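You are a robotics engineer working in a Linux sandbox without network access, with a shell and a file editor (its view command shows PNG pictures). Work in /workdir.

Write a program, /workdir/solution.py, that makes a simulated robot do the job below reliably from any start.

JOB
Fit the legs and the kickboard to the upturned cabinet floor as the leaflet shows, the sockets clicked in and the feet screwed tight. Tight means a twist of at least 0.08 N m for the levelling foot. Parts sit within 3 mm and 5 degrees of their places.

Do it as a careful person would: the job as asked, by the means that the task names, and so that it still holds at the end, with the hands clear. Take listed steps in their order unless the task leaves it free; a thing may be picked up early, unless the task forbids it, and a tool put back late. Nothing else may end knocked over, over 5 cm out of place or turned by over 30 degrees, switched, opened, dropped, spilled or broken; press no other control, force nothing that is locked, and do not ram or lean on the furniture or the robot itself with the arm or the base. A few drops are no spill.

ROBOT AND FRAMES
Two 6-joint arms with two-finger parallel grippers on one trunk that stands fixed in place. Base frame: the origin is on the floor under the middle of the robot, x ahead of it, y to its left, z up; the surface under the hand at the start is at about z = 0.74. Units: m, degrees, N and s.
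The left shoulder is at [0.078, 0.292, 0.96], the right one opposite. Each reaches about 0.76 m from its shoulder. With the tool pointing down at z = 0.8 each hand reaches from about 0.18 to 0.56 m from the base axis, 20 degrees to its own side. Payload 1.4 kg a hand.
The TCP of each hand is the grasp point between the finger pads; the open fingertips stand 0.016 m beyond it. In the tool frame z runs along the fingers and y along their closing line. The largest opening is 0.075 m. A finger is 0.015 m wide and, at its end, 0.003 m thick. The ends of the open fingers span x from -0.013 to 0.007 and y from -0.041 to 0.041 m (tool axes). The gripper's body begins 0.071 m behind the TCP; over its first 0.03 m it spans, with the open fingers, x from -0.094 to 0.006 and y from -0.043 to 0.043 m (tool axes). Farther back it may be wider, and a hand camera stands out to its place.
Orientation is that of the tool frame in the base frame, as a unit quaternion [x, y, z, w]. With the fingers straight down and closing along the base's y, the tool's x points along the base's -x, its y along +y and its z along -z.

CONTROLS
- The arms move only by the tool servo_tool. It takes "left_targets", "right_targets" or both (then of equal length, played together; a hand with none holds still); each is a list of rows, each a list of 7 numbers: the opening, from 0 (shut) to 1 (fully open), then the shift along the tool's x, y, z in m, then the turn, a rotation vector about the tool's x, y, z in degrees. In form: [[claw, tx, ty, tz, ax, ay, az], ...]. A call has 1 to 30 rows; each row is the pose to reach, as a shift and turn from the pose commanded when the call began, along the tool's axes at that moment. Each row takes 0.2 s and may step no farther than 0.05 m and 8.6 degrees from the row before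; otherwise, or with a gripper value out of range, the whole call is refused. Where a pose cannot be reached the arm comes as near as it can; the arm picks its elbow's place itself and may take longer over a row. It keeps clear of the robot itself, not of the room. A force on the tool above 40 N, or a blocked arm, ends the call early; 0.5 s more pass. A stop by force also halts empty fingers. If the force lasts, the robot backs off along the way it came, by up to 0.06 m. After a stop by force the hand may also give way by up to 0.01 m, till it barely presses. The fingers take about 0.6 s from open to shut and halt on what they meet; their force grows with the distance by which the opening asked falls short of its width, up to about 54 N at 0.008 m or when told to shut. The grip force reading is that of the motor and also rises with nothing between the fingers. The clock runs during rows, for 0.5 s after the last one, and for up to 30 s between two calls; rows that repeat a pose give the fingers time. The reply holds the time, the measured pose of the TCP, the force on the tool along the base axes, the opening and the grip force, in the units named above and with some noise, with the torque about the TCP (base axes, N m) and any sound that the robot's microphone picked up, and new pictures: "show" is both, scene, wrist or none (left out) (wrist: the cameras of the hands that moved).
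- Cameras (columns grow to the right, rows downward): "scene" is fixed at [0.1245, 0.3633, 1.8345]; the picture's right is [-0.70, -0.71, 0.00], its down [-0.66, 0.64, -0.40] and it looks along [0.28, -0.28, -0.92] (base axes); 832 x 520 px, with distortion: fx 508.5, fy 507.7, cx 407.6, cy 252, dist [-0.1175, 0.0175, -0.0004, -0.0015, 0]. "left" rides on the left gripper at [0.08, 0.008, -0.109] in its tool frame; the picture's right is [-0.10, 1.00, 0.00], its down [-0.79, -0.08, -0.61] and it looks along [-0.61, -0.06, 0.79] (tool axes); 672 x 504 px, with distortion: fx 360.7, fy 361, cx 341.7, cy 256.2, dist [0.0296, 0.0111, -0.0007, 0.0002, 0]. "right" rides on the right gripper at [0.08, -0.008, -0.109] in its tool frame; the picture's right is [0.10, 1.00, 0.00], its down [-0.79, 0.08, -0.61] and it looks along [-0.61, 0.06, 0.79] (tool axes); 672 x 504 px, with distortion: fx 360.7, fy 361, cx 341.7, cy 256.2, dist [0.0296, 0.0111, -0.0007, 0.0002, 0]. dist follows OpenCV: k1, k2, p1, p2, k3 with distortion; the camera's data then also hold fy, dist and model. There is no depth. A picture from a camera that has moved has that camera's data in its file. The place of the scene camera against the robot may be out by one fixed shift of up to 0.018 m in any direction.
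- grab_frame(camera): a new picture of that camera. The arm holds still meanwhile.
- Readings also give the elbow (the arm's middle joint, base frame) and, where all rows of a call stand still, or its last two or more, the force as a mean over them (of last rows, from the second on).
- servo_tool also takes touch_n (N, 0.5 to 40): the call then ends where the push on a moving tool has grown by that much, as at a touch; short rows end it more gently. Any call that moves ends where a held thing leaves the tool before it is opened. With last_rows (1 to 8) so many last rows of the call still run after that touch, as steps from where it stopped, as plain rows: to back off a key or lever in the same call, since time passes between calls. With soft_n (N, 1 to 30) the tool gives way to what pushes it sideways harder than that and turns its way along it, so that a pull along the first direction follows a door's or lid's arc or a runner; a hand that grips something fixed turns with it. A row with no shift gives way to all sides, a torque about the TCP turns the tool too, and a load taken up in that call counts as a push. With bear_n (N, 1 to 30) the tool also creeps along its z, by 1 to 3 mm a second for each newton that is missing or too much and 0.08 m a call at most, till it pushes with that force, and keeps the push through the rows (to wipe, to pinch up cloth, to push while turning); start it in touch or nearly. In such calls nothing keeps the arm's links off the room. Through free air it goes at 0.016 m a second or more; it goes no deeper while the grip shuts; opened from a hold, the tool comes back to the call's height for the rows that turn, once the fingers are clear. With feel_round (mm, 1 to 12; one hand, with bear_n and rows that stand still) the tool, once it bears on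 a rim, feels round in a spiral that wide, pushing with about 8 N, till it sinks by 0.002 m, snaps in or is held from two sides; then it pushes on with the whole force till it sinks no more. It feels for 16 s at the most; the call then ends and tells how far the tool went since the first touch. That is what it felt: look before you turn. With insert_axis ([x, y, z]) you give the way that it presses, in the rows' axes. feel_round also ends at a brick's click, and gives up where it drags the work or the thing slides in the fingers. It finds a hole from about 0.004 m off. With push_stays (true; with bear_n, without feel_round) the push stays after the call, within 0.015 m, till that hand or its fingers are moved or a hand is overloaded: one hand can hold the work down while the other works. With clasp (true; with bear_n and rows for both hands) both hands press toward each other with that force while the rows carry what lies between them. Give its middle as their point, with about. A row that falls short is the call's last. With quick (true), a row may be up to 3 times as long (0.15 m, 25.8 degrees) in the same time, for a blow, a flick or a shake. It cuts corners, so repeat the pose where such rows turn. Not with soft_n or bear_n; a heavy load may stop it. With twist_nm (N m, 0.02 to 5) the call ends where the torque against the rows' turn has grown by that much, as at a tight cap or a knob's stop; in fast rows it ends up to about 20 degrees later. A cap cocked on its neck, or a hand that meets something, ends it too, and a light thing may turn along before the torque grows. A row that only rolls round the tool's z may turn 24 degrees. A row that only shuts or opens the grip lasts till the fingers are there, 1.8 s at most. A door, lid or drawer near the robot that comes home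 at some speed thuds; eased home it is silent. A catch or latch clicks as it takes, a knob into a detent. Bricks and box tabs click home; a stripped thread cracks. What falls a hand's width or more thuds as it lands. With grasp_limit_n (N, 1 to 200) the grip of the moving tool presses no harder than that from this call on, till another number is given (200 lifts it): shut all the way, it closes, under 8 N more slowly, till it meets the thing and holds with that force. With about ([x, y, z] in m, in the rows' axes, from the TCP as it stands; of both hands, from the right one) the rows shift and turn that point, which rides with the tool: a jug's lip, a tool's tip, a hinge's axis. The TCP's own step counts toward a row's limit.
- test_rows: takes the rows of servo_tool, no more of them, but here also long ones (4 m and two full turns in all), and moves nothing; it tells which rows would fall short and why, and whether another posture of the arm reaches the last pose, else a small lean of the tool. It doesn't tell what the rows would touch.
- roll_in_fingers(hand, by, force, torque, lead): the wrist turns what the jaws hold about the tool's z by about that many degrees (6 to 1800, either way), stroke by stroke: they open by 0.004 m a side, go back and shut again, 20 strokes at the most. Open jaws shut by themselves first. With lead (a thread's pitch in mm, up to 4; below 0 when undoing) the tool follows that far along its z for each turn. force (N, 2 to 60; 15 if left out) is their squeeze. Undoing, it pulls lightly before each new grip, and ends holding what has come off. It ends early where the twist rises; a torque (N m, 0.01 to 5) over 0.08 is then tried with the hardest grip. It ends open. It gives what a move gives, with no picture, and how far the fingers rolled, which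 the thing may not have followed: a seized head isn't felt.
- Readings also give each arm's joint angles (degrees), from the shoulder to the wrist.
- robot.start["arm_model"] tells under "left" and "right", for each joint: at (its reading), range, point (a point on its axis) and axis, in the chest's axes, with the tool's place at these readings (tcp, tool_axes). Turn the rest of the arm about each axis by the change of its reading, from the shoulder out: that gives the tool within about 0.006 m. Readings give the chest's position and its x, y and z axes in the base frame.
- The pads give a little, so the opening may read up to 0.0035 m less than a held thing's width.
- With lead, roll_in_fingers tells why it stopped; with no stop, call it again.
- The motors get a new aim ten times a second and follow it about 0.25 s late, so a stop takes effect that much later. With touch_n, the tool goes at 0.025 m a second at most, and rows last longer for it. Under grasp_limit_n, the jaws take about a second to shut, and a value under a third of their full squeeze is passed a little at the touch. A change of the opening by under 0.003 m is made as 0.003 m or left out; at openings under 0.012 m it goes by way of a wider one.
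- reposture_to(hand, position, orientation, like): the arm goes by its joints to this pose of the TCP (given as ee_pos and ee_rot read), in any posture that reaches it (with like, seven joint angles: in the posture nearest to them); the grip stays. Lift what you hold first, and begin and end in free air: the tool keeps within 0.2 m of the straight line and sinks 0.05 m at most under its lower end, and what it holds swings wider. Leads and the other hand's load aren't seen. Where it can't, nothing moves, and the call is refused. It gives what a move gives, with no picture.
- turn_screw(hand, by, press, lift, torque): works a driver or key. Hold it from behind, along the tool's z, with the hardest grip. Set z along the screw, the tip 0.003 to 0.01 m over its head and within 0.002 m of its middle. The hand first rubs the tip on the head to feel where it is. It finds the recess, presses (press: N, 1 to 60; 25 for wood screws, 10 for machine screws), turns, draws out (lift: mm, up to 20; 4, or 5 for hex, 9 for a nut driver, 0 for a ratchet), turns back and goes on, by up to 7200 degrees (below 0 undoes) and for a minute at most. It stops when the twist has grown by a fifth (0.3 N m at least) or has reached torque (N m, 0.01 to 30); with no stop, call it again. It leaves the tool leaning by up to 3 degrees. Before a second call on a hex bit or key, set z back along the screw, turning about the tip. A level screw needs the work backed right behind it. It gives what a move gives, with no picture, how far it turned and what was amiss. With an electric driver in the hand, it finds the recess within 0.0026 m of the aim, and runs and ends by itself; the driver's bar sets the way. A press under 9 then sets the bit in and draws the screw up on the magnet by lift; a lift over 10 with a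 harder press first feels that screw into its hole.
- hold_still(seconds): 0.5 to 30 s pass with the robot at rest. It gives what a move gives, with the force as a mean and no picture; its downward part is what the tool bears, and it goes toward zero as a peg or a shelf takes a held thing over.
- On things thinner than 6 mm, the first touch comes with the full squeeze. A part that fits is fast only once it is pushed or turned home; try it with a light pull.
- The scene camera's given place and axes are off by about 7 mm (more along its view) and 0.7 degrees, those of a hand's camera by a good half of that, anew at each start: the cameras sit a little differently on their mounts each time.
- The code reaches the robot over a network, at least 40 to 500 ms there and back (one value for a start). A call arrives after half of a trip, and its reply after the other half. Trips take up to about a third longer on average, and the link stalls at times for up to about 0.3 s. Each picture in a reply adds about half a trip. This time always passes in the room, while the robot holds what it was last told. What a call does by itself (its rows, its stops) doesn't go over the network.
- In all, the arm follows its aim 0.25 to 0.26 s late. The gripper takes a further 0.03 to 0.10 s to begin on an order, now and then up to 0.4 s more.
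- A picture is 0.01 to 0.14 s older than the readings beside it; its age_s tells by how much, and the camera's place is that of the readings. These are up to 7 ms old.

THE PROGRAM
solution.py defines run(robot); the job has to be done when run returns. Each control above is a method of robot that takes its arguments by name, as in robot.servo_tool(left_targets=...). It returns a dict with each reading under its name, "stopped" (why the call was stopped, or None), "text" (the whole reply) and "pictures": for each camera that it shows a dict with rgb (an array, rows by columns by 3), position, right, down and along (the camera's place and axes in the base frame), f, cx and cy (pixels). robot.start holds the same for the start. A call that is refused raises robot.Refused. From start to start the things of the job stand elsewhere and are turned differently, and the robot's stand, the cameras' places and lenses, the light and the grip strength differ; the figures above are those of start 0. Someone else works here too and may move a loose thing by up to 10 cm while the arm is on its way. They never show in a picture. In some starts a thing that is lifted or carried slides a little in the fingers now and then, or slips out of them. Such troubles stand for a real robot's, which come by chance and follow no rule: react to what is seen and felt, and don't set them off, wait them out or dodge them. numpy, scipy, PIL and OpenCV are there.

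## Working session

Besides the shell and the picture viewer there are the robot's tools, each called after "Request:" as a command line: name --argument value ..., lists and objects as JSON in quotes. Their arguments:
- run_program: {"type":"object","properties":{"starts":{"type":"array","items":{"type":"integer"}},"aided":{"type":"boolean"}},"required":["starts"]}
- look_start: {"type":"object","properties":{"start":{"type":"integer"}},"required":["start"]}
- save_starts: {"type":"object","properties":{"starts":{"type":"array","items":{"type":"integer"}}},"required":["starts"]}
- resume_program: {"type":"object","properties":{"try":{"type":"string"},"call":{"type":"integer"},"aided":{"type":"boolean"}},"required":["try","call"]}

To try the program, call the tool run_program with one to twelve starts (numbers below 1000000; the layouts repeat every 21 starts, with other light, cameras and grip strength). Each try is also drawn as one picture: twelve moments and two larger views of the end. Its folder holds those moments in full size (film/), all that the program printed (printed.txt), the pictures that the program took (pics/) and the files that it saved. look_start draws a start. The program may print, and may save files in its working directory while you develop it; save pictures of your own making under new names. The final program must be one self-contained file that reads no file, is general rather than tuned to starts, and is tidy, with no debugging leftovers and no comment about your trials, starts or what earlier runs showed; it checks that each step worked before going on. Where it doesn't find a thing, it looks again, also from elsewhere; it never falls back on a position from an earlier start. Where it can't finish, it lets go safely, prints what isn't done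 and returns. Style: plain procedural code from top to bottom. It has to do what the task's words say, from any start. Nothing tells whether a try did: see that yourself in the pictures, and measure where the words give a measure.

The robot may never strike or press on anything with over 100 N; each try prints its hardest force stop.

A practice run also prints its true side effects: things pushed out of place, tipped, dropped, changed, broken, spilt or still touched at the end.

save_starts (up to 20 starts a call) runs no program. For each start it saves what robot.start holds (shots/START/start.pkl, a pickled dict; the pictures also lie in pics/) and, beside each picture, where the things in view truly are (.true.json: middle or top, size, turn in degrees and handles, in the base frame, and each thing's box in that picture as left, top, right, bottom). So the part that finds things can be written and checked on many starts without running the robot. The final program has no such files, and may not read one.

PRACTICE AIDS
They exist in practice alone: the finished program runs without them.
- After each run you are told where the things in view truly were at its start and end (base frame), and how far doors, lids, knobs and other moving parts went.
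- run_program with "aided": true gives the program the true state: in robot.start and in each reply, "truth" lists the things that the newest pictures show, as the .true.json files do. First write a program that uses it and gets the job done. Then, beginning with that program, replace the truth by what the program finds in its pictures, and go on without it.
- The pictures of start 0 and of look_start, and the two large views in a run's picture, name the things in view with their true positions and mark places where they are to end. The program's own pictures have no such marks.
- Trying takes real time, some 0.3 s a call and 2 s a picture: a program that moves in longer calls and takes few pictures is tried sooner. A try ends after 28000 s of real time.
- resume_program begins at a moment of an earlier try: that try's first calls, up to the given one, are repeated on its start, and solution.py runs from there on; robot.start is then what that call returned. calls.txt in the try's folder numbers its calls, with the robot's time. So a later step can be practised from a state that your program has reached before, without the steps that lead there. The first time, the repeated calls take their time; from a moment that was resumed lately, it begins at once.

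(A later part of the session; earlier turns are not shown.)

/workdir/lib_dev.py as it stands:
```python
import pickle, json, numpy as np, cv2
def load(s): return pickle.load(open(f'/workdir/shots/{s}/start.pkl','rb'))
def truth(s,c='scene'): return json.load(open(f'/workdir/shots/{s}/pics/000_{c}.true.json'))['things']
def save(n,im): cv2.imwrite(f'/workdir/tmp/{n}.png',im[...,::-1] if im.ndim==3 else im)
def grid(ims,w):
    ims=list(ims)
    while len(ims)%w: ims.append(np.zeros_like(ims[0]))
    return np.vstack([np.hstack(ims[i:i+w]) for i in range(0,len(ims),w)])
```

```bash
cd /workdir; ls -R runs/004_start0; cut -c1-700 runs/004_start0/printed.txt | head -12; cat runs/004_start0/calls.txt | cut -c1-200
```

```text
runs/004_start0:
calls.txt
film
film.png
pics
printed.txt
solution.py

runs/004_start0/film:
00_0s.png
01_0s.png
02_6s.png
03_6s.png
04_6s.png
05_12s.png
06_12s.png
07_13s.png
08_13s.png
09_13s.png
10_13s.png
11_13s.png

runs/004_start0/pics:
000_left.json
000_left.png
000_right.json
000_right.png
000_scene.json
000_scene.png
002_right.json
002_right.png
003_right.json
003_right.png
005_right.json
005_right.png
006_right.json
006_right.png
007_right.json
007_right.png
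009_right.json
009_right.png
010_scene.json
010_scene.png
['Refused', 'start']
dict_keys(['stopped', 'text', 'clock', 'left_ee_pos', 'left_ee_rot', 'left_wrist_force', 'left_wrist_torque', 'left_opening', 'left_grasp_force', 'left_joint angles', 'left_elbow', 'right_ee_pos', 'right_ee_rot', 'right_wrist_force', 'right_wrist_torque', 'right_opening', 'right_grasp_force', 'right_joint angles', 'right_elbow', 'chest position', 'chest axes', 'truth', 'pictures', 'arm_model'])
clock: 1.8 | left_ee_pos: [0.282, 0.1779, 0.9972] | left_ee_rot: [0.003, 1.0, -0.01, 0.002] | left_wrist_force: [1.1, 0.9, 0.1] | left_mean force: [0.23, 0.12, 0.05] | left_wrist_torque: [-0.04, -0.04, -0.02] | left_opening: 0.075 | left_grasp_force: 0.1 | left_joint angles: [24.1, 3.9, 0.0, 96.6, 78.8, 88.9, 23.8] | left_elbow: [0.095, 0.284, 1.2231] | right_ee_pos: [0.3493, -0.1449, 1.0418] | right_ee_rot: [0.003, 0.986, 0.004, 0.164] | right_wrist_force: [-0.7, 0.3, -2.9] | right_mean force: [-1.06, 0.6, -2.75] | right_wrist_torque: [0.13, -0.05, -0.04] | right_opening: 0.075 | right_grasp_force: 0.2 | right_joint angles: [29.0, 6.8, 0.0, 82.7, 73.7, 98.6, 28.0] | right_elbow: [0.1048, -0
dict_keys(['stopped', 'text', 'clock', 'left_ee_pos', 'left_ee_rot', 'left_wrist_force', 'left_mean force', 'left_wrist_torque', 'left_opening', 'left_grasp_force', 'left_joint angles', 'left_elbow', 'right_ee_pos', 'right_ee_rot', 'right_wrist_force', 'right_mean force', 'right_wrist_torque', 'right_opening', 'right_grasp_force', 'right_joint angles', 'right_elbow', "right joints allow a turn about the tool's z of", 'chest position', 'chest axes', 'truth', 'pictures'])
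clock: 4.0 | left_ee_pos: [0.282, 0.1779, 0.9972] | left_ee_rot: [0.003, 1.0, -0.01, 0.002] | left_wrist_force: [0.1, -0.9, -0.9] | left_mean force: [0.31, 0.1, 0.02] | left_wrist_torque: [-0.02, -0.02, 0.01] | left_opening: 0.075 | left_grasp_force: 0.0 | left_joint angles: [24.1, 3.9, 0.0, 96.6, 78.8, 88.9, 23.8] | left_elbow: [0.095, 0.284, 1.2231] | right_ee_pos: [0.4921, -0.2048, 1.0885] | right_ee_rot: [-0.001, 0.925, -0.002, 0.379] | right_wrist_force: [-6.7, -0.9, -4.8] | right_mean force: [-6.33, -1.39, -4.94] | right_wrist_torque: [0.04, 0.03, -0.05] | right_opening: 0.075 | right_grasp_force: 0.1 | right_joint angles: [15.4, 10.2, 0.0, 77.1, 49.2, 100.9, 10.9] | right_elbow: [0.12
clock: 6.0 | left_ee_pos: [0.282, 0.1779, 0.9972] | left_ee_rot: [0.003, 1.0, -0.01, 0.002] | left_wrist_force: [0.4, 0.4, -0.3] | left_wrist_torque: [0.0, 0.01, -0.03] | left_opening: 0.075 | left_grasp_force: 0.1 | left_joint angles: [24.1, 3.9, 0.0, 96.6, 78.8, 88.9, 23.8] | left_elbow: [0.095, 0.284, 1.2231] | right_ee_pos: [0.6577, -0.1349, 1.1178] | right_ee_rot: [0.005, 0.855, 0.013, 0.518] | right_wrist_force: [-3.5, -3.1, -1.6] | right_wrist_torque: [0.15, -0.07, 0.04] | right_opening: 0.075 | right_grasp_force: 0.1 | right_joint angles: [18.9, 50.7, 0.0, 18.7, 49.4, 105.7, 10.2] | right_elbow: [0.272, -0.227, 1.1269] | right hand out of reach, approached as far as the arm can: row 
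clock: 8.2 | left_ee_pos: [0.282, 0.1778, 0.9972] | left_ee_rot: [0.003, 1.0, -0.01, 0.002] | left_wrist_force: [0.5, 1.4, -0.4] | left_mean force: [-0.17, 0.15, -0.17] | left_wrist_torque: [-0.01, 0.0, -0.02] | left_opening: 0.075 | left_grasp_force: 0.1 | left_joint angles: [24.1, 3.9, 0.0, 96.6, 78.8, 88.9, 23.8] | left_elbow: [0.095, 0.284, 1.2231] | right_ee_pos: [0.6588, -0.3122, 1.0749] | right_ee_rot: [0.003, 0.884, -0.016, 0.468] | right_wrist_force: [11.3, -0.2, 4.7] | right_mean force: [11.81, 0.15, 5.13] | right_wrist_torque: [-0.02, 0.09, -0.09] | right_opening: 0.075 | right_grasp_force: 0.1 | right_joint angles: [-0.8, 38.9, 0.0, 46.2, 39.0, 91.2, -1.0] | right_elbow: [0.2458,
clock: 9.8 | left_ee_pos: [0.282, 0.1779, 0.9972] | left_ee_rot: [0.003, 1.0, -0.01, 0.002] | left_wrist_force: [-0.5, 0.9, 0.1] | left_mean force: [0.03, -0.1, 0.03] | left_wrist_torque: [-0.02, 0.0, 0.01] | left_opening: 0.075 | left_grasp_force: 0.1 | left_joint angles: [24.1, 3.9, 0.0, 96.6, 78.8, 88.9, 23.8] | left_elbow: [0.095, 0.284, 1.2231] | right_ee_pos: [0.6339, -0.3076, 0.9907] | right_ee_rot: [-0.007, 0.866, 0.002, 0.501] | right_wrist_force: [9.0, 0.7, 1.4] | right_mean force: [7.8, 0.44, 0.54] | right_wrist_torque: [-0.01, 0.09, -0.1] | right_opening: 0.075 | right_grasp_force: 0.0 | right_joint angles: [-1.1, 26.9, 0.0, 87.5, 5.6, 88.5, -1.2] | right_elbow: [0.1999, -0.303, 
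clock: 11.6 | left_ee_pos: [0.282, 0.1778, 0.9972] | left_ee_rot: [0.003, 1.0, -0.01, 0.002] | left_wrist_force: [-0.3, 0.2, 1.1] | left_mean force: [0.2, 0.13, -0.26] | left_wrist_torque: [0.0, -0.02, 0.01] | left_opening: 0.075 | left_grasp_force: 0.0 | left_joint angles: [24.1, 3.9, 0.0, 96.6, 78.8, 88.9, 23.8] | left_elbow: [0.095, 0.284, 1.2231] | right_ee_pos: [0.6226, -0.1996, 0.9897] | right_ee_rot: [-0.014, 0.864, 0.003, 0.503] | right_wrist_force: [-3.7, -0.9, -2.9] | right_mean force: [-1.75, -0.64, -2.13] | right_wrist_torque: [-0.05, -0.02, 0.08] | right_opening: 0.075 | right_grasp_force: 0.0 | right_joint angles: [12.6, 26.8, 0.0, 88.1, 5.2, 99.8, 5.1] | right_elbow: [0.196, -
clock: 13.2 | left_ee_pos: [0.282, 0.1779, 0.9972] | left_ee_rot: [0.003, 1.0, -0.01, 0.002] | left_wrist_force: [0.8, -0.1, 0.1] | left_mean force: [-0.17, 0.14, -0.09] | left_wrist_torque: [0.01, 0.0, 0.0] | left_opening: 0.075 | left_grasp_force: 0.1 | left_joint angles: [24.1, 3.9, 0.0, 96.6, 78.8, 88.9, 23.8] | left_elbow: [0.095, 0.284, 1.2231] | right_ee_pos: [0.6327, -0.1129, 1.0136] | right_ee_rot: [0.005, 0.853, 0.005, 0.521] | right_wrist_force: [-7.9, -3.4, -2.3] | right_mean force: [-8.33, -3.53, -2.62] | right_wrist_torque: [0.04, -0.06, 0.09] | right_opening: 0.075 | right_grasp_force: 0.0 | right_joint angles: [22.7, 33.5, 0.0, 73.8, 11.8, 109.9, 11.6] | right_elbow: [0.2133,
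dict_keys(['stopped', 'text', 'taken', 'truth', 'pictures']) taken
{'stopped': None, 'text': 'right hand would fall short: row 1 (row 1: the arm is stretched; short by 0.389 m and 0.0 degrees; no clear posture reaches the last pose from here)', 'right hand would fall short': 'row 1 (row 1: the arm is stretched; short by 0.389 m and 0.0 degrees; no clear posture reaches the last pose from here)', 'truth': [{'name': 'cabinet floor', 'centre': [0.317, 0.049, 0.748], 'size': [0.34, 0.24, 0.016], 'yaw': -93.0, 'tilt': 0, 'foot_top_z': [0.74, 0.756]}, {'name': 'cabinet leg', 'centre': [0.508, 0.284, 0.787], 'size': [0.032, 0.032, 0.095], 'yaw': 170.0, 'tilt': 0, 'foot_top_z': [0.74, 0.835]}, {'name': 'cabinet leg', 'centre': [0.565, 0.135, 0.787], 'size': [0.032,
1 1.8 s servo_tool
2 4.0 s servo_tool
3 6.0 s servo_tool
4 8.2 s servo_tool
5 9.8 s servo_tool
6 11.6 s servo_tool
7 13.2 s servo_tool
8 13.3 s grab_frame
9 13.4 s test_rows
```

```bash
cd /workdir; python3 -c "
from lib_dev import *
import glob
ims=[cv2.imread(f)[::-1,::-1,::-1] for f in sorted(glob.glob('runs/004_start0/pics/00[2-9]_right.png'))]
save('a',grid(ims,3))
"
```

```text
(no output)
```

View /workdir/tmp/a.png

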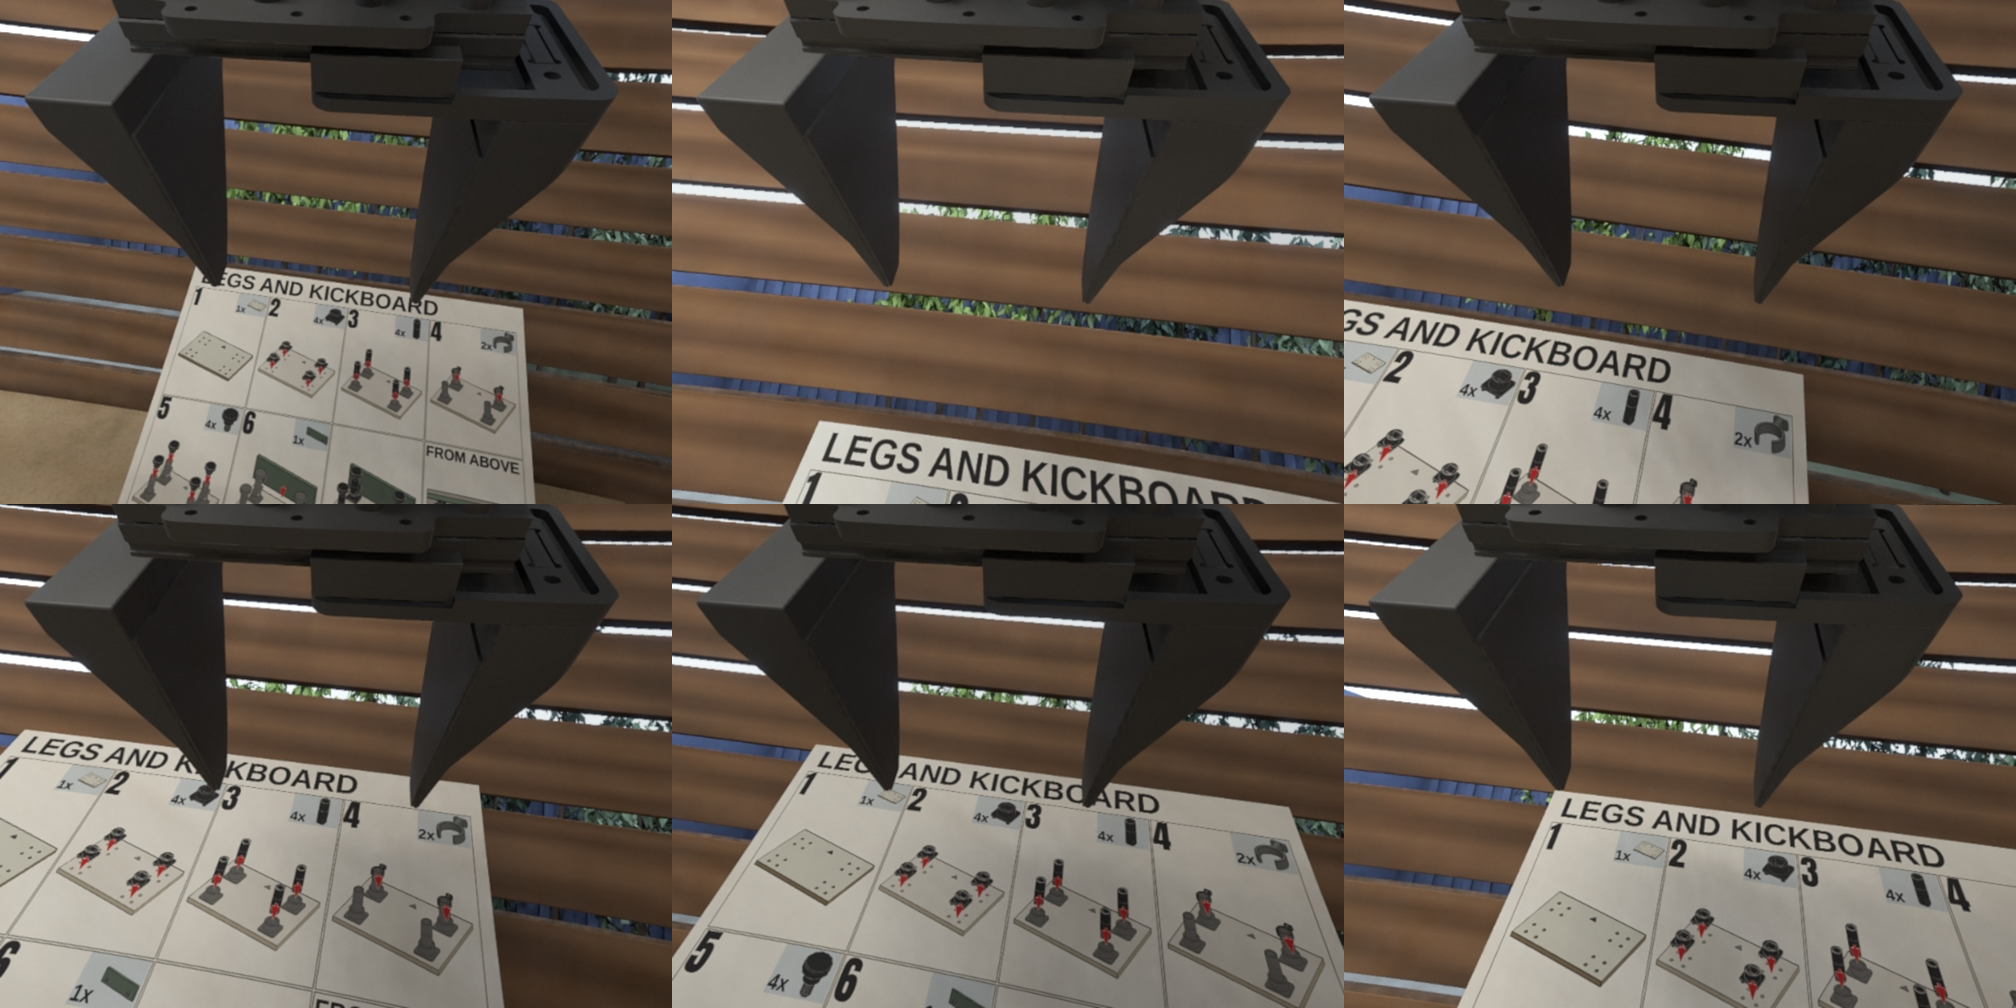

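```bash
cd /workdir; cat > base0.py <<'E'
import numpy as np, pickle
from scipy.spatial.transform import Rotation as Rot
DOWN=np.diag([-1.,1,-1])
S={}
LOG=[]
def pose(h):
    r=S['r']; return np.array(r[h+'_ee_pos']),Rot.from_quat(r[h+'_ee_rot']).as_matrix()
def ori(yaw=0,pitch=0,roll=0): return Rot.from_euler('z',yaw,degrees=True).as_matrix()@Rot.from_euler('y',-pitch,degrees=True).as_matrix()@Rot.from_euler('x',roll,degrees=True).as_matrix()@DOWN
KEYS=None
def brief(h,r):
    ex={k:v for k,v in r.items() if not any(k.endswith(e) for e in ('_ee_pos','_ee_rot','_wrist_force','_mean force','_wrist_torque','_opening','_grasp_force','_joint angles','_elbow',' z of')) and k not in ('text','clock','truth','pictures','chest position','chest axes') and v is not None}
    R=Rot.from_quat(r[h+'_ee_rot']).as_matrix()
    print(len(LOG),r['clock'],h[0],r[h+'_ee_pos'],np.round(Rot.from_matrix(R@DOWN.T).as_euler('ZYX',degrees=True),1),'F',r.get(h+'_mean force',r[h+'_wrist_force']),'T',r[h+'_wrist_torque'],'o',r[h+'_opening'],r[h+'_grasp_force'],ex or '')
def call(name,h,**k):
    r=getattr(S['robot'],name)(**k)
    if 'clock' in r: S['r']=r
    LOG.append((name,k,r))
    if 'clock' in r: brief(h,r)
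    return r
def go(h,p,R,claw=1,show=None,settle=2,step=0.03,**k):
    p0,R0=pose(h)
    d=R0.T@(np.array(p)-p0); a=Rot.from_matrix(R0.T@R).as_rotvec(degrees=True)
    n=int(max(1,np.ceil(np.linalg.norm(d)/step),np.ceil(np.linalg.norm(a)/6.5)))
    n=min(n,30-settle)
    rows=[[claw,*(d*(i+1)/n),*(a*(i+1)/n)] for i in range(n)]+[[claw,*d,*a]]*settle
    if show: k['show']=show
    return call('servo_tool',h,**{h+'_targets':[list(map(float,r)) for r in rows]},**k)
def look(h,pt,yaw,pitch,dist,up=0.0,roll=0):
    R=ori(yaw,pitch,roll)
    cam=np.array([0.08,0.008*(1 if h=='left' else -1),-0.109]); al=np.array([-0.61,-0.06*(1 if h=='left' else -1),0.79]); dn=np.array([-0.79,0,-0.61])
    d=al-up*dn; d/=np.linalg.norm(d)
    return np.array(pt)-R@(cam+d*dist),R
def run(robot):
    S['robot']=robot; S['r']=robot.start; LOG.append(('start',{},robot.start))
    try: main(robot)
    finally: pickle.dump(LOG,open('log.pkl','wb'))
E
cat base0.py > solution.py; cat >> solution.py <<'E'
def main(robot):
    go('right',[0.4,-0.2,1.05],ori(0,25))
    for z,x in ((0.915,0.755),(0.805,0.697)):
        for y in (-0.07,-0.17,-0.27,-0.37):
            go('right',*look('right',[x,y,z],0,35 if z>0.9 else 25,0.2,0.2),show='wrist')
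    go('right',[0.4,-0.2,1.0],ori(0,0))
    for yaw,pi in ((0,0),(50,0),(-50,0),(0,-25)):
        go('right',*look('right',[0.285,-0.186,0.75],yaw,pi,0.2,0.25),show='wrist')
    go('right',[0.3,-0.3,0.95],ori(0,0))
    for yaw,pi in ((0,0),(0,20)):
        go('right',*look('right',[0.342,-0.32,0.77],yaw,pi,0.22,0.35),show='wrist')
    for yaw,pi in ((0,-20),(0,0),(0,25)):
        go('left',*look('left',[0.348,0.312,0.76],yaw,pi,0.2,0.3),show='wrist')
    go('left',[0.33,0.3,0.95],ori(0,0))
    for yaw,pi in ((0,-25),(0,0),(0,25)):
        go('left',*look('left',[0.429,0.325,0.80],yaw,pi,0.22,0.3),show='wrist')
    go('left',[0.33,0.2,0.95],ori(0,0))
    for yaw,pi in ((0,0),(0,25),(-40,10)):
        go('left',*look('left',[0.505,0.14,0.79],yaw,pi,0.2,0.2),show='wrist')
E
```

```text
(no output)
```

Request:
run_program --starts '[0]'

```text
start 0: the program ran to its end; ended at 54 s after 28 calls; force stops 0; side effects: none; picture: runs/005_start0/film.png
truly, at the start (base frame, m): cabinet floor middle [0.317, 0.049, 0.748], turned -93.0 degrees; cabinet leg middle [0.508, 0.284, 0.787], turned 170.0 degrees; cabinet leg middle [0.565, 0.135, 0.787], turned 162.0 degrees; cabinet leg middle [0.429, 0.325, 0.787], turned -28.0 degrees; cabinet leg middle [0.339, 0.521, 0.787], turned -50.0 degrees; plinth clip middle [0.285, -0.186, 0.748], turned -20.0 degrees; plinth clip middle [0.561, -0.202, 0.748], turned -12.0 degrees; green kickboard middle [0.509, 0.03, 0.803], turned -90.0 degrees; leg socket middle [0.214, 0.35, 0.759], turned 32.0 degrees; levelling foot middle [0.574, -0.118, 0.772], turned 23.0 degrees; leg socket middle [0.28, 0.447, 0.759], turned 91.0 degrees; levelling foot middle [0.342, -0.32, 0.772], turned -163.0 degrees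; leg socket middle [0.348, 0.312, 0.759], turned 150.0 degrees; levelling foot middle [0.206, -0.189, 0.772], turned 159.0 degrees; leg socket middle [0.45, 0.465, 0.759], turned 35.0 degrees; levelling foot middle [0.393, -0.145, 0.772], turned -37.0 degrees
truly, at the end (base frame, m): cabinet floor middle [0.317, 0.049, 0.748], turned -93.0 degrees; cabinet leg middle [0.508, 0.284, 0.787], turned 170.0 degrees; cabinet leg middle [0.565, 0.135, 0.787], turned 162.0 degrees; cabinet leg middle [0.429, 0.325, 0.787], turned -28.0 degrees; cabinet leg middle [0.339, 0.521, 0.787], turned -50.0 degrees; plinth clip middle [0.285, -0.186, 0.748], turned -20.0 degrees; plinth clip middle [0.561, -0.202, 0.748], turned -12.0 degrees; green kickboard middle [0.517, 0.03, 0.805], turned -90.0 degrees; leg socket middle [0.214, 0.35, 0.759], turned 32.0 degrees; levelling foot middle [0.574, -0.118, 0.772], turned 23.0 degrees; leg socket middle [0.28, 0.447, 0.759], turned 91.0 degrees; levelling foot middle [0.342, -0.32, 0.772], turned -163.0 degrees; leg socket middle [0.348, 0.312, 0.759], turned 150.0 degrees; levelling foot middle [0.206, -0.189, 0.772], turned 159.0 degrees; leg socket middle [0.45, 0.465, 0.759], turned 35.0 degrees; levelling foot middle [0.393, -0.145, 0.772], turned -37.0 degrees
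.6355, -0.2605, 0.9186] [ -0.7 -29.1  -0.1] F [0.5, 0.6, 2.7] T [-0.01, 0.09, -0.05] o 0.075 0.2 {'right hand out of reach, approached as far as the arm can': "row 3 (row 3: the arm can't take that pose from this posture; short by 0.018 m and 1.0 degrees)"}
11 13.8 r [0.4103, -0.2063, 0.9811] [ 1.5  0.5 -0.3] F [8.38, 1.25, 2.86] T [-0.03, -0.09, 0.06] o 0.075 0.0 
12 16.2 r [0.2752, -0.1881, 0.8313] [-0.   1.6 -0.5] F [4.64, 0.74, -0.95] T [-0.1, 0.03, 0.11] o 0.075 0.1 
13 18.8 r [0.2887, -0.1872, 0.829] [48.7 -1.6 -0.3] F [-0.22, -0.7, 1.23] T [-0.06, 0.02, -0.07] o 0.075 0.2 
14 23.0 r [0.28, -0.1845, 0.8187] [-47.5   0.5  -1.1] F [4.28, 2.58, -0.98] T [-0.03, 0.06, 0.06] o 0.075 0.1 
15 25.8 r [0.3205, -0.1933, 0.8216] [-2.  22.4 -0. ] F [-5.76, -2.1, 0.57] T [-0.02, -0.11, -0.03] o 0.075 0.0 
16 28.0 r [0.3084, -0.294, 0.9436] [0.2 1.  1.4] F [4.29, 0.73, 0.85] T [0.1, -0.06, -0.06] o 0.075 0.2 
17 29.8 r [0.3477, -0.325, 0.8803] [ 0.1 -0.5  0.3] F [0.5, 1.17, 2.08] T [0.07, 0.09, -0.08] o 0.075 0.1 
18 31.6 r [0.3161, -0.3286, 0.8585] [  0.5 -17.5  -1.2] F [4.34, 0.7, 0.06] T [-0.02, 0.09, -0.07] o 0.075 0.0 
19 34.2 l [0.3817, 0.3117, 0.8325] [ 0.2 19.  -0.8] F [-6.5, -0.64, 0.29] T [-0.06, -0.06, 0.06] o 0.075 0.1 
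20 35.8 l [0.355, 0.3144, 0.8315] [-0.1  2.5 -0.3] F [5.13, -0.94, -0.6] T [-0.09, 0.07, 0.04] o 0.075 0.1 
21 37.8 l [0.3237, 0.321, 0.8337] [ -0.7 -25.1   1.4] F [4.38, -0.82, -0.05] T [0.02, 0.1, 0.05] o 0.075 0.0 
22 39.6 l [0.3286, 0.3028, 0.9527] [-0.6 -2.5 -0.4] F [-4.72, 1.29, -2.06] T [-0.01, -0.08, -0.05] o 0.075 0.1 
23 41.2 l [0.4134, 0.3107, 0.911] [ 0.2 13.8 -0.6] F [-9.1, -1.9, -1.9] T [-0.05, -0.07, 0.07] o 0.075 0.0 {'left hand out of reach, approached as far as the arm can': 'row 4 (row 4: joint 4 at its end (1 is at the shoulder); short by 0.009 m and 2.0 degrees)'}
24 42.8 l [0.4289, 0.3302, 0.8883] [ 0.2  3.2 -0.3] F [7.89, -0.14, 0.34] T [-0.07, 0.05, 0.03] o 0.075 0.0 
25 44.9 l [0.3905, 0.3359, 0.8903] [ -0.5 -25.2   1.3] F [4.71, -0.55, 0.83] T [0.03, 0.11, 0.11] o 0.075 0.1 
26 47.1 l [0.3258, 0.2045, 0.9507] [-0.9 -2.2 -0.4] F [-5.14, 1.95, -2.43] T [-0.03, -0.13, -0.06] o 0.075 0.1 
27 49.5 l [0.4991, 0.1468, 0.871] [ 0.3 -1.   0.3] F [-9.92, 3.9, 0.05] T [0.08, -0.11, -0.03] o 0.075 0.1 
28 51.3 l [0.4601, 0.141, 0.8273] [ -0.5 -20.7   0.1] F [6.05, -1.7, -0.7] T [-0.02, 0.12, -0.07] o 0.075 0.1 
29 53.7 l [0.4957, 0.1533, 0.8774] [-39.5 -13.5   2.8] F [-9.23, 2.08, -1.05] T [0.04, -0.11, 0.07] o 0.075 0.1
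```

```bash
cd /workdir; python3 -c "
from lib_dev import *
import glob
F=sorted(glob.glob('runs/005_start0/pics/*.png'))[3:]
print(F)
ims=[cv2.imread(f)[::-1,::-1,::-1] for f in F]
save('a',grid([cv2.resize(i[200:,130:560],None,fx=1.15,fy=1.15,interpolation=cv2.INTER_CUBIC) for i in ims[:8]],4))
save('b',grid([cv2.resize(i[250:,180:480],None,fx=1.3,fy=1.3,interpolation=cv2.INTER_CUBIC) for i in ims[8:]],5))
"; ls runs/005_start0
```

```text
['runs/005_start0/pics/002_right.png', 'runs/005_start0/pics/003_right.png', 'runs/005_start0/pics/004_right.png', 'runs/005_start0/pics/006_right.png', 'runs/005_start0/pics/007_right.png', 'runs/005_start0/pics/008_right.png', 'runs/005_start0/pics/009_right.png', 'runs/005_start0/pics/010_right.png', 'runs/005_start0/pics/013_right.png', 'runs/005_start0/pics/015_right.png', 'runs/005_start0/pics/016_right.png', 'runs/005_start0/pics/018_right.png', 'runs/005_start0/pics/021_right.png', 'runs/005_start0/pics/022_right.png', 'runs/005_start0/pics/023_left.png', 'runs/005_start0/pics/025_left.png', 'runs/005_start0/pics/026_left.png', 'runs/005_start0/pics/029_left.png', 'runs/005_start0/pics/030_left.png', 'runs/005_start0/pics/031_left.png', 'runs/005_start0/pics/034_left.png', 'runs/005_start0/pics/035_left.png', 'runs/005_start0/pics/037_left.png']
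calls.txt
film
film.png
log.pkl
pics
printed.txt
solution.py
```

View /workdir/tmp/a.png

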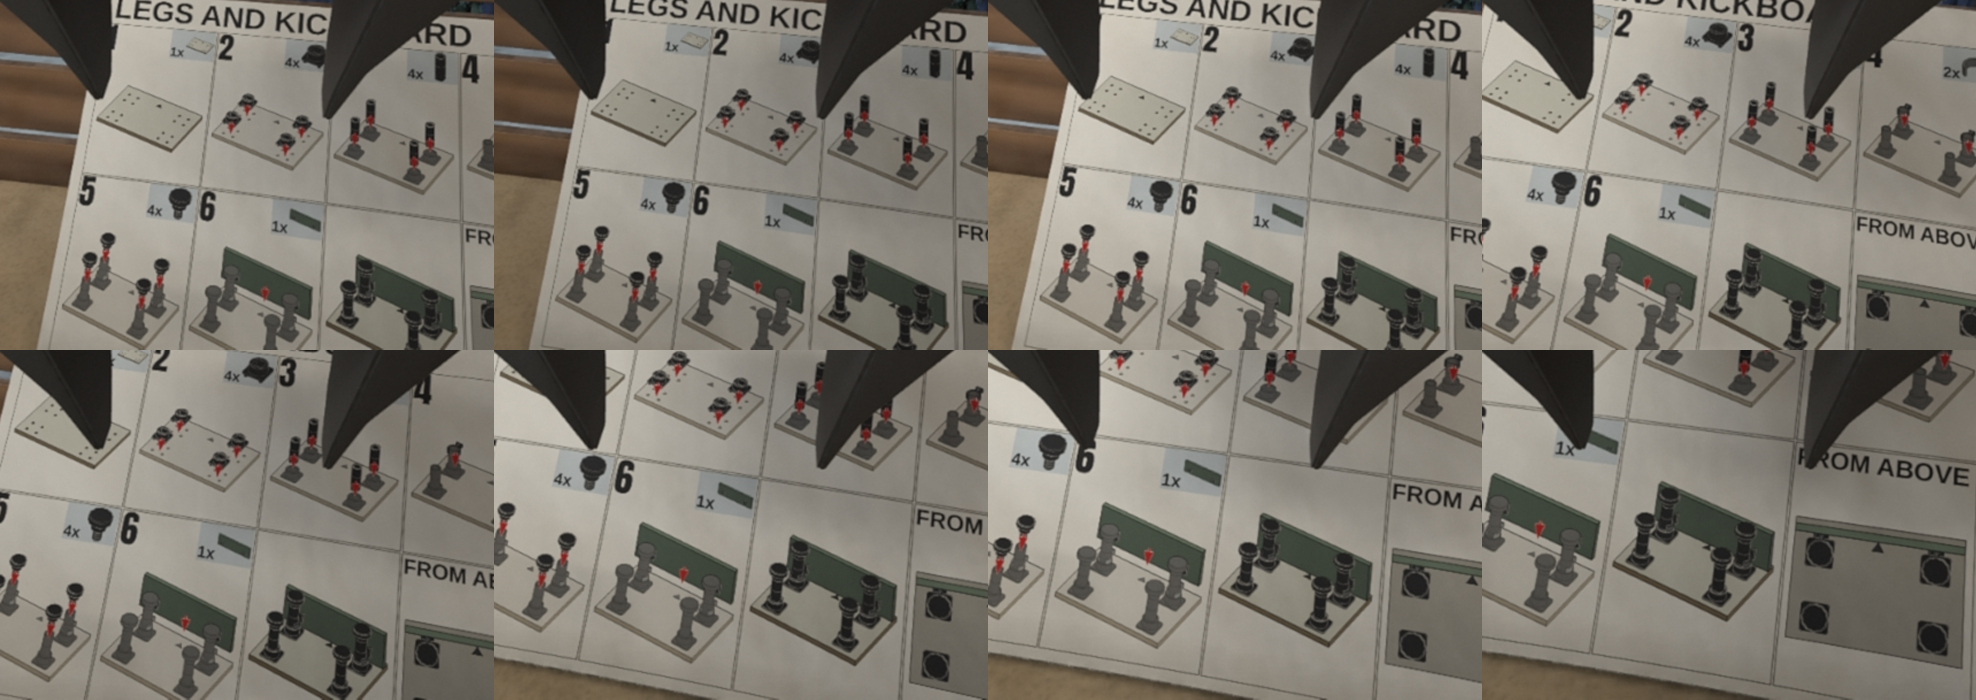

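View /workdir/tmp/b.png

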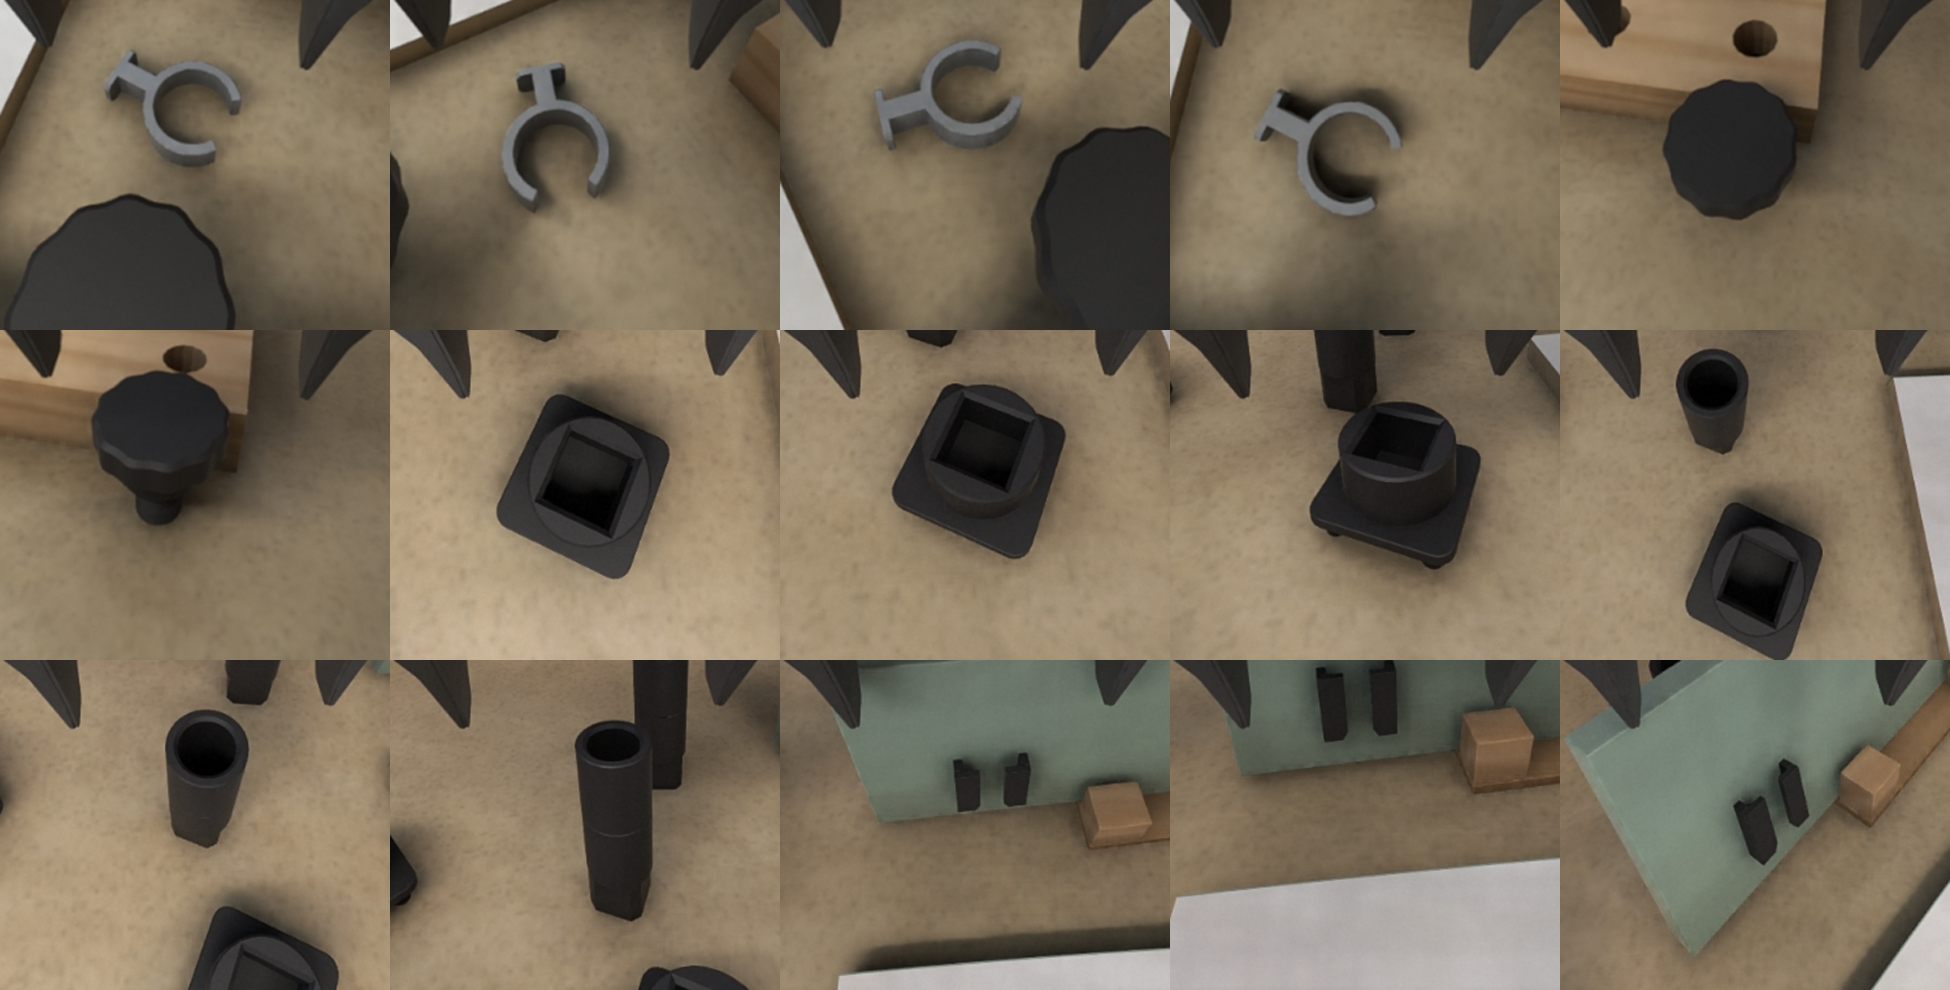

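```bash
cd /workdir
python3 - <<'E'
from lib_dev import *
from scipy.spatial.transform import Rotation as Rot
L=pickle.load(open('runs/005_start0/log.pkl','rb'))
M=L[0][2]['arm_model']
def fk(m,q):
    T=np.eye(4)
    for i in range(7):
        a=np.array(m['axis'][i]); p=np.array(m['point'][i])
        if np.linalg.norm(a)==0: continue
        R=Rot.from_rotvec(a/np.linalg.norm(a)*np.radians(q[i]-m['at'][i])).as_matrix()
        A=np.eye(4);A[:3,:3]=R;A[:3,3]=p-R@p; T=T@A
    E=np.eye(4);E[:3,:3]=np.array(m['tool_axes']).T;E[:3,3]=m['tcp']
    return T@E
for n,k,r in L[::3]:
    for h in ('left','right'):
        if h+'_targets' not in k: continue
        T=fk(M[h],r[h+'_joint angles']); p=T[:3,3]+r['chest position']
        R=Rot.from_quat(r[h+'_ee_rot']).as_matrix()
        print(h,r[h+'_joint angles'],np.round((p-r[h+'_ee_pos'])*1000,1),np.round(Rot.from_matrix(T[:3,:3]@R.T).as_rotvec(degrees=True),2))
# zero-pose geometry
for s in (0,1,7):
  M=load(s)['arm_model']
  for h in ('left','right'):
    m=M[h]; T=np.eye(4); out=[]
    q=[0,0,0,90,0,90,0]
    for i in range(7):
        a=np.array(m['axis'][i]); p=np.array(m['point'][i])
        if np.linalg.norm(a)==0: continue
        out.append((np.round(T[:3,:3]@p+T[:3,3],4).tolist(),np.round(T[:3,:3]@a,3).tolist()))
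        R=Rot.from_rotvec(a/np.linalg.norm(a)*np.radians(q[i]-m['at'][i])).as_matrix()
        A=np.eye(4);A[:3,:3]=R;A[:3,3]=p-R@p; T=T@A
    if s!=1: print(s,h,out,np.round(fk(m,q),4).tolist(), load(s)['chest position'])
save('a',grid([load(s)['pictures'][c]['rgb'][:400,:672] for s,c in ((20,'scene'),(20,'right'),(4,'right'),(25,'scene'))],2))
E
```

```text
right [19.1, 52.3, 0.0, 20.7, 74.5, 99.4, 16.9] [-0.1  0.4 -0.5] [0.03 0.05 0.06]
right [13.5, 56.8, 0.0, 19.2, 72.1, 97.8, 11.3] [-0.3  0.3 -0.6] [-0.02  0.03  0.08]
right [4.3, 65.5, 0.0, 19.7, 65.9, 92.4, 4.4] [ 0.2  0.2 -0.5] [0.08 0.08 0.01]
right [29.4, 13.9, 0.0, 125.2, 39.3, 89.8, -19.3] [-0.2 -0.1 -0.3] [-0.01  0.02  0.03]
right [0.4, 5.9, 0.0, 106.9, 68.2, 88.6, 0.1] [-0.4 -0.1 -0.2] [ 0.02 -0.03  0.05]
left [-2.0, 45.9, 0.0, 80.8, 72.3, 89.8, -1.6] [ 0.1  0.2 -0.1] [ 0.02 -0.01  0.08]
left [-0.6, 6.9, 0.0, 103.1, 67.5, 89.6, -1.2] [ 0.4 -0.2 -0.1] [ 0.1   0.02 -0.03]
left [-6.2, 3.7, 0.0, 122.7, 28.4, 88.4, -6.0] [ 0.2 -0.  -0.1] [-0.06 -0.04  0.06]
left [22.6, 33.1, 0.0, 97.3, 30.3, 97.8, 20.8] [ 0.1  0.1 -0.3] [ 0.05 -0.03  0.  ]
0 left [([0.06, 0.3, -0.0409], [0.0, 0.0, -1.0]), ([0.08, 0.3, 0.0], [-0.0, 1.0, 0.0]), ([0.08, 0.3, 0.264], [-0.0, 1.0, -0.0]), ([0.325, 0.3, 0.324], [-0.0, 1.0, -0.0]), ([0.3989, 0.3, 0.3635], [-0.0, -0.0, 1.0]), ([0.4343, 0.3001, 0.324], [-1.0, -0.0, 0.0])] [[-0.0, 0.0, 1.0, 0.5653], [0.0, 1.0, 0.0, 0.3], [-1.0, 0.0001, -0.0, 0.28], [0.0, 0.0, 0.0, 1.0]] [0.0, 0.0, 0.9599]
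0 right [([0.06, -0.3, -0.0409], [0.0, 0.0, 1.0]), ([0.08, -0.3, 0.0], [0.0, 1.0, 0.0]), ([0.08, -0.3, 0.264], [0.0, 1.0, -0.0]), ([0.3251, -0.3, 0.324], [0.0, 1.0, -0.0]), ([0.3991, -0.3, 0.3635], [0.0, -0.0, -1.0]), ([0.4344, -0.3, 0.324], [1.0, -0.0, 0.0])] [[0.0, -0.0001, 1.0, 0.5654], [0.0, 1.0, -0.0, -0.3], [-1.0, 0.0001, 0.0, 0.28], [0.0, 0.0, 0.0, 1.0]] [0.0, 0.0, 0.9599]
7 left [([0.06, 0.3, -0.0409], [0.0, 0.0, -1.0]), ([0.08, 0.3, -0.0], [0.0, 1.0, 0.0]), ([0.08, 0.3, 0.264], [0.0, 1.0, -0.0]), ([0.325, 0.2999, 0.324], [0.0, 1.0, -0.0]), ([0.399, 0.3, 0.3635], [0.0, -0.0, 1.0]), ([0.4343, 0.3, 0.324], [-1.0, 0.0, 0.0])] [[-0.0002, 0.0001, 1.0, 0.5653], [0.0, 1.0, -0.0001, 0.3], [-1.0, 0.0, -0.0002, 0.28], [0.0, 0.0, 0.0, 1.0]] [0.0001, 0.0, 0.96]
7 right [([0.06, -0.3, -0.0409], [0.0, 0.0, 1.0]), ([0.08, -0.3, -0.0], [0.0, 1.0, 0.0]), ([0.08, -0.3, 0.264], [0.0, 1.0, 0.0]), ([0.325, -0.3, 0.324], [0.0, 1.0, 0.0]), ([0.399, -0.3, 0.3635], [-0.0, 0.0, -1.0]), ([0.4343, -0.3, 0.3239], [1.0, -0.0, -0.0])] [[-0.0001, -0.0, 1.0, 0.5653], [0.0, 1.0, -0.0, -0.3], [-1.0, 0.0, -0.0, 0.2799], [0.0, 0.0, 0.0, 1.0]] [0.0001, 0.0, 0.96]
```

View /workdir/tmp/a.png

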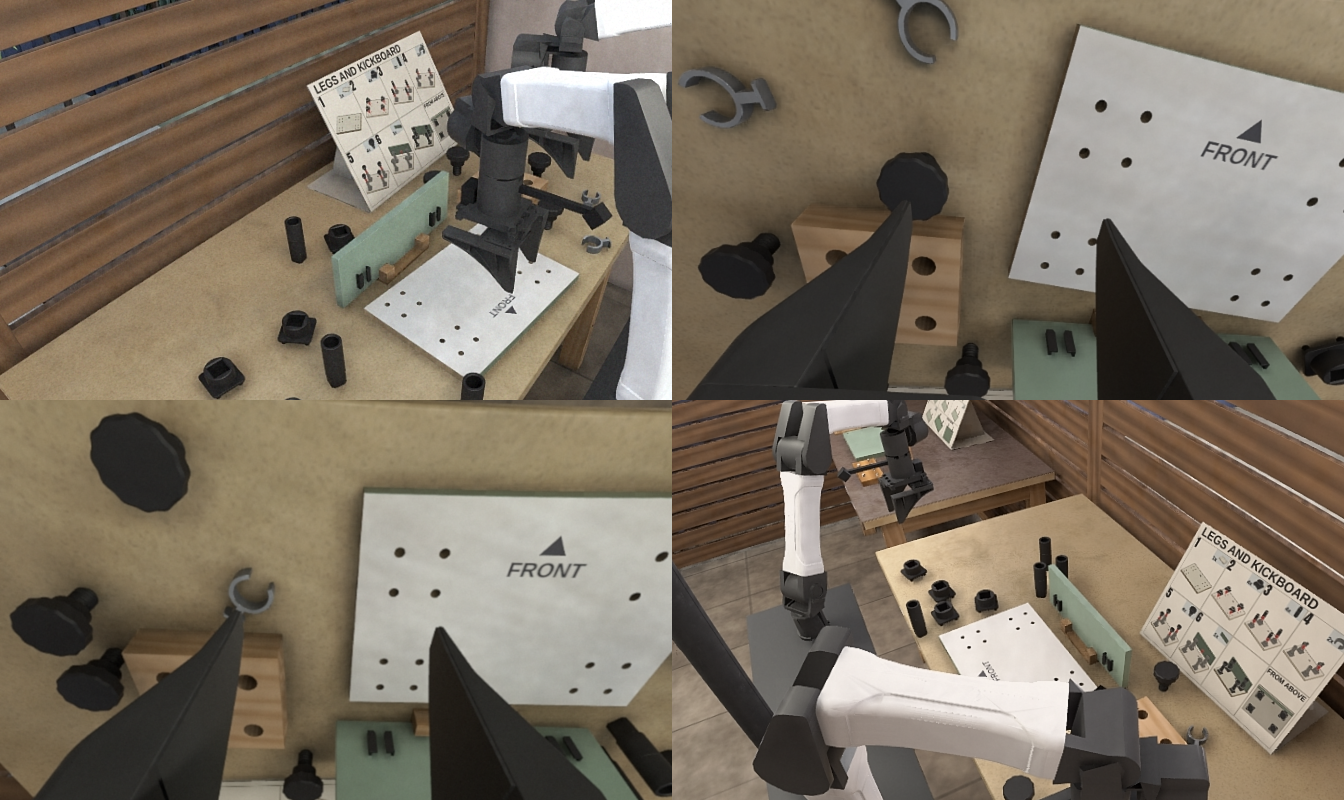

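```bash
cd /workdir
cat > kin.py <<'E'
import numpy as np
from scipy.spatial.transform import Rotation as Rot
LO=np.array([-148,-88,2,-88,2,-118.]); HI=np.array([173,118,175,88,178,118.])
def rx(a): c,s=np.cos(a),np.sin(a); return np.array([[1,0,0],[0,c,-s],[0,s,c]])
def ry(a): c,s=np.cos(a),np.sin(a); return np.array([[c,0,s],[0,1,0],[-s,0,c]])
def rz(a): c,s=np.cos(a),np.sin(a); return np.array([[c,-s,0],[s,c,0],[0,0,1]])
def q6(r,h): return np.array(r[h+'_joint angles'])[[0,1,3,4,5,6]]
def chain(h,q):
    sg=1 if h=='left' else -1
    a=np.radians(q); P=[];A=[]
    p=np.array([0.06,0.3*sg,0.9599]); R=rz(-sg*a[0]); P.append(p);A.append(np.array([0,0,-sg*1.]))
    p=p+R@[0.02,0,0]; P.append(p);A.append(R[:,1]); R=R@ry(a[1])
    p=p+R@[0,0,0.264]; P.append(p);A.append(R[:,1]); R=R@ry(a[2]-np.pi/2)
    p=p+R@[0.245,0,0.06]; P.append(p);A.append(R[:,1]); R=R@ry(a[3])
    p=p+R@[0.074,0,0]; P.append(p);A.append(sg*R[:,2]); R=R@rz(sg*(a[4]-np.pi/2))
    P.append(p);A.append(-sg*R[:,0]); R=R@rx(-sg*a[5])
    T=np.eye(4); T[:3,3]=p+R@[0.1663,0,-0.044]; T[:3,:3]=R@ry(np.pi/2)
    return T,np.array(P),np.array(A)
def fk(h,q): return chain(h,q)[0]
def jac(h,q):
    T,P,A=chain(h,q); return np.vstack([np.cross(A,T[:3,3]-P).T,A.T])
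def ik(h,T):
    sg=1 if h=='left' else -1
    R=T[:3,:3]; W=T[:3,3]-0.1663*R[:,2]-0.044*R[:,0]-[0.06,0.3*sg,0.9599]
    az=np.arctan2(W[1],W[0]); Rl=rz(-az)@R; z=Rl[:,2]
    ph=np.arctan2(-z[2],z[0]); 
    if ph<-np.pi/2: ph+=2*np.pi
    yw=np.arcsin(np.clip(z[1],-1,1))
    M=(ry(ph)@rz(yw)).T@Rl@ry(-np.pi/2); ro=np.arctan2(M[2,1],M[1,1])
    x=np.hypot(W[0],W[1])-0.02-0.074*np.cos(ph); y=W[2]+0.074*np.sin(ph)
    l1,l2=0.264,np.hypot(0.245,0.06); c=(x*x+y*y-l1*l1-l2*l2)/(2*l1*l2)
    if abs(c)>1: return None
    e=np.arccos(c); sh=np.arctan2(x,y)-np.arctan2(l2*np.sin(e),l1+l2*np.cos(e))
    el=e+np.arctan2(0.06,0.245)
    return np.degrees([-sg*az,sh,el,ph-sh-el+np.pi/2,np.pi/2+sg*yw,-sg*ro])
E
python3 - <<'E'
from lib_dev import *
from kin import *
L=pickle.load(open('runs/005_start0/log.pkl','rb'))
for n,k,r in L[::4]:
    for h in ('left','right'):
        if h+'_targets' not in k: continue
        T=np.eye(4);T[:3,3]=r[h+'_ee_pos'];T[:3,:3]=Rot.from_quat(r[h+'_ee_rot']).as_matrix()
        print(h,q6(r,h),np.round(ik(h,T),1),np.round((fk(h,q6(r,h))-T)[:3,3]*1e3,1))
DOWN=np.diag([-1.,1,-1])
for pitch in (0,15,30,45,60):
  for z in (0.755,0.77,0.82,0.9,0.95,1.0):
    o=[]
    for yaw in (0,45,90):
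        ok=[]
        for r in np.arange(0.1,0.9,0.005):
            T=np.eye(4);T[:3,3]=[0.06+r,0.3,z];T[:3,:3]=ry(-np.radians(pitch))@rz(np.radians(yaw))@DOWN
            q=ik('left',T)
            if q is not None and (q>LO+2).all() and (q<HI-2).all() and q[2]>28: ok.append(r)
        o.append('%.3f-%.3f'%(min(ok),max(ok)) if ok else '-')
    print(pitch,z,o)
E
```

```text
right [18.4 54.2 18.1 75.1 99.4 15.9] [18.4 53.7 19.  74.7 99.4 16. ] [ 0.2  0.2 -0.6]Traceback (most recent call last):
  File "<stdin>", line 8, in <module>
    return _wrapfunc(a, 'round', decimals=decimals, out=out)
    return _wrapit(obj, method, *args, **kwds)
    result = getattr(arr, method)(*args, **kwds)
TypeError: unsupported operand type(s) for *: 'NoneType' and 'float'
```

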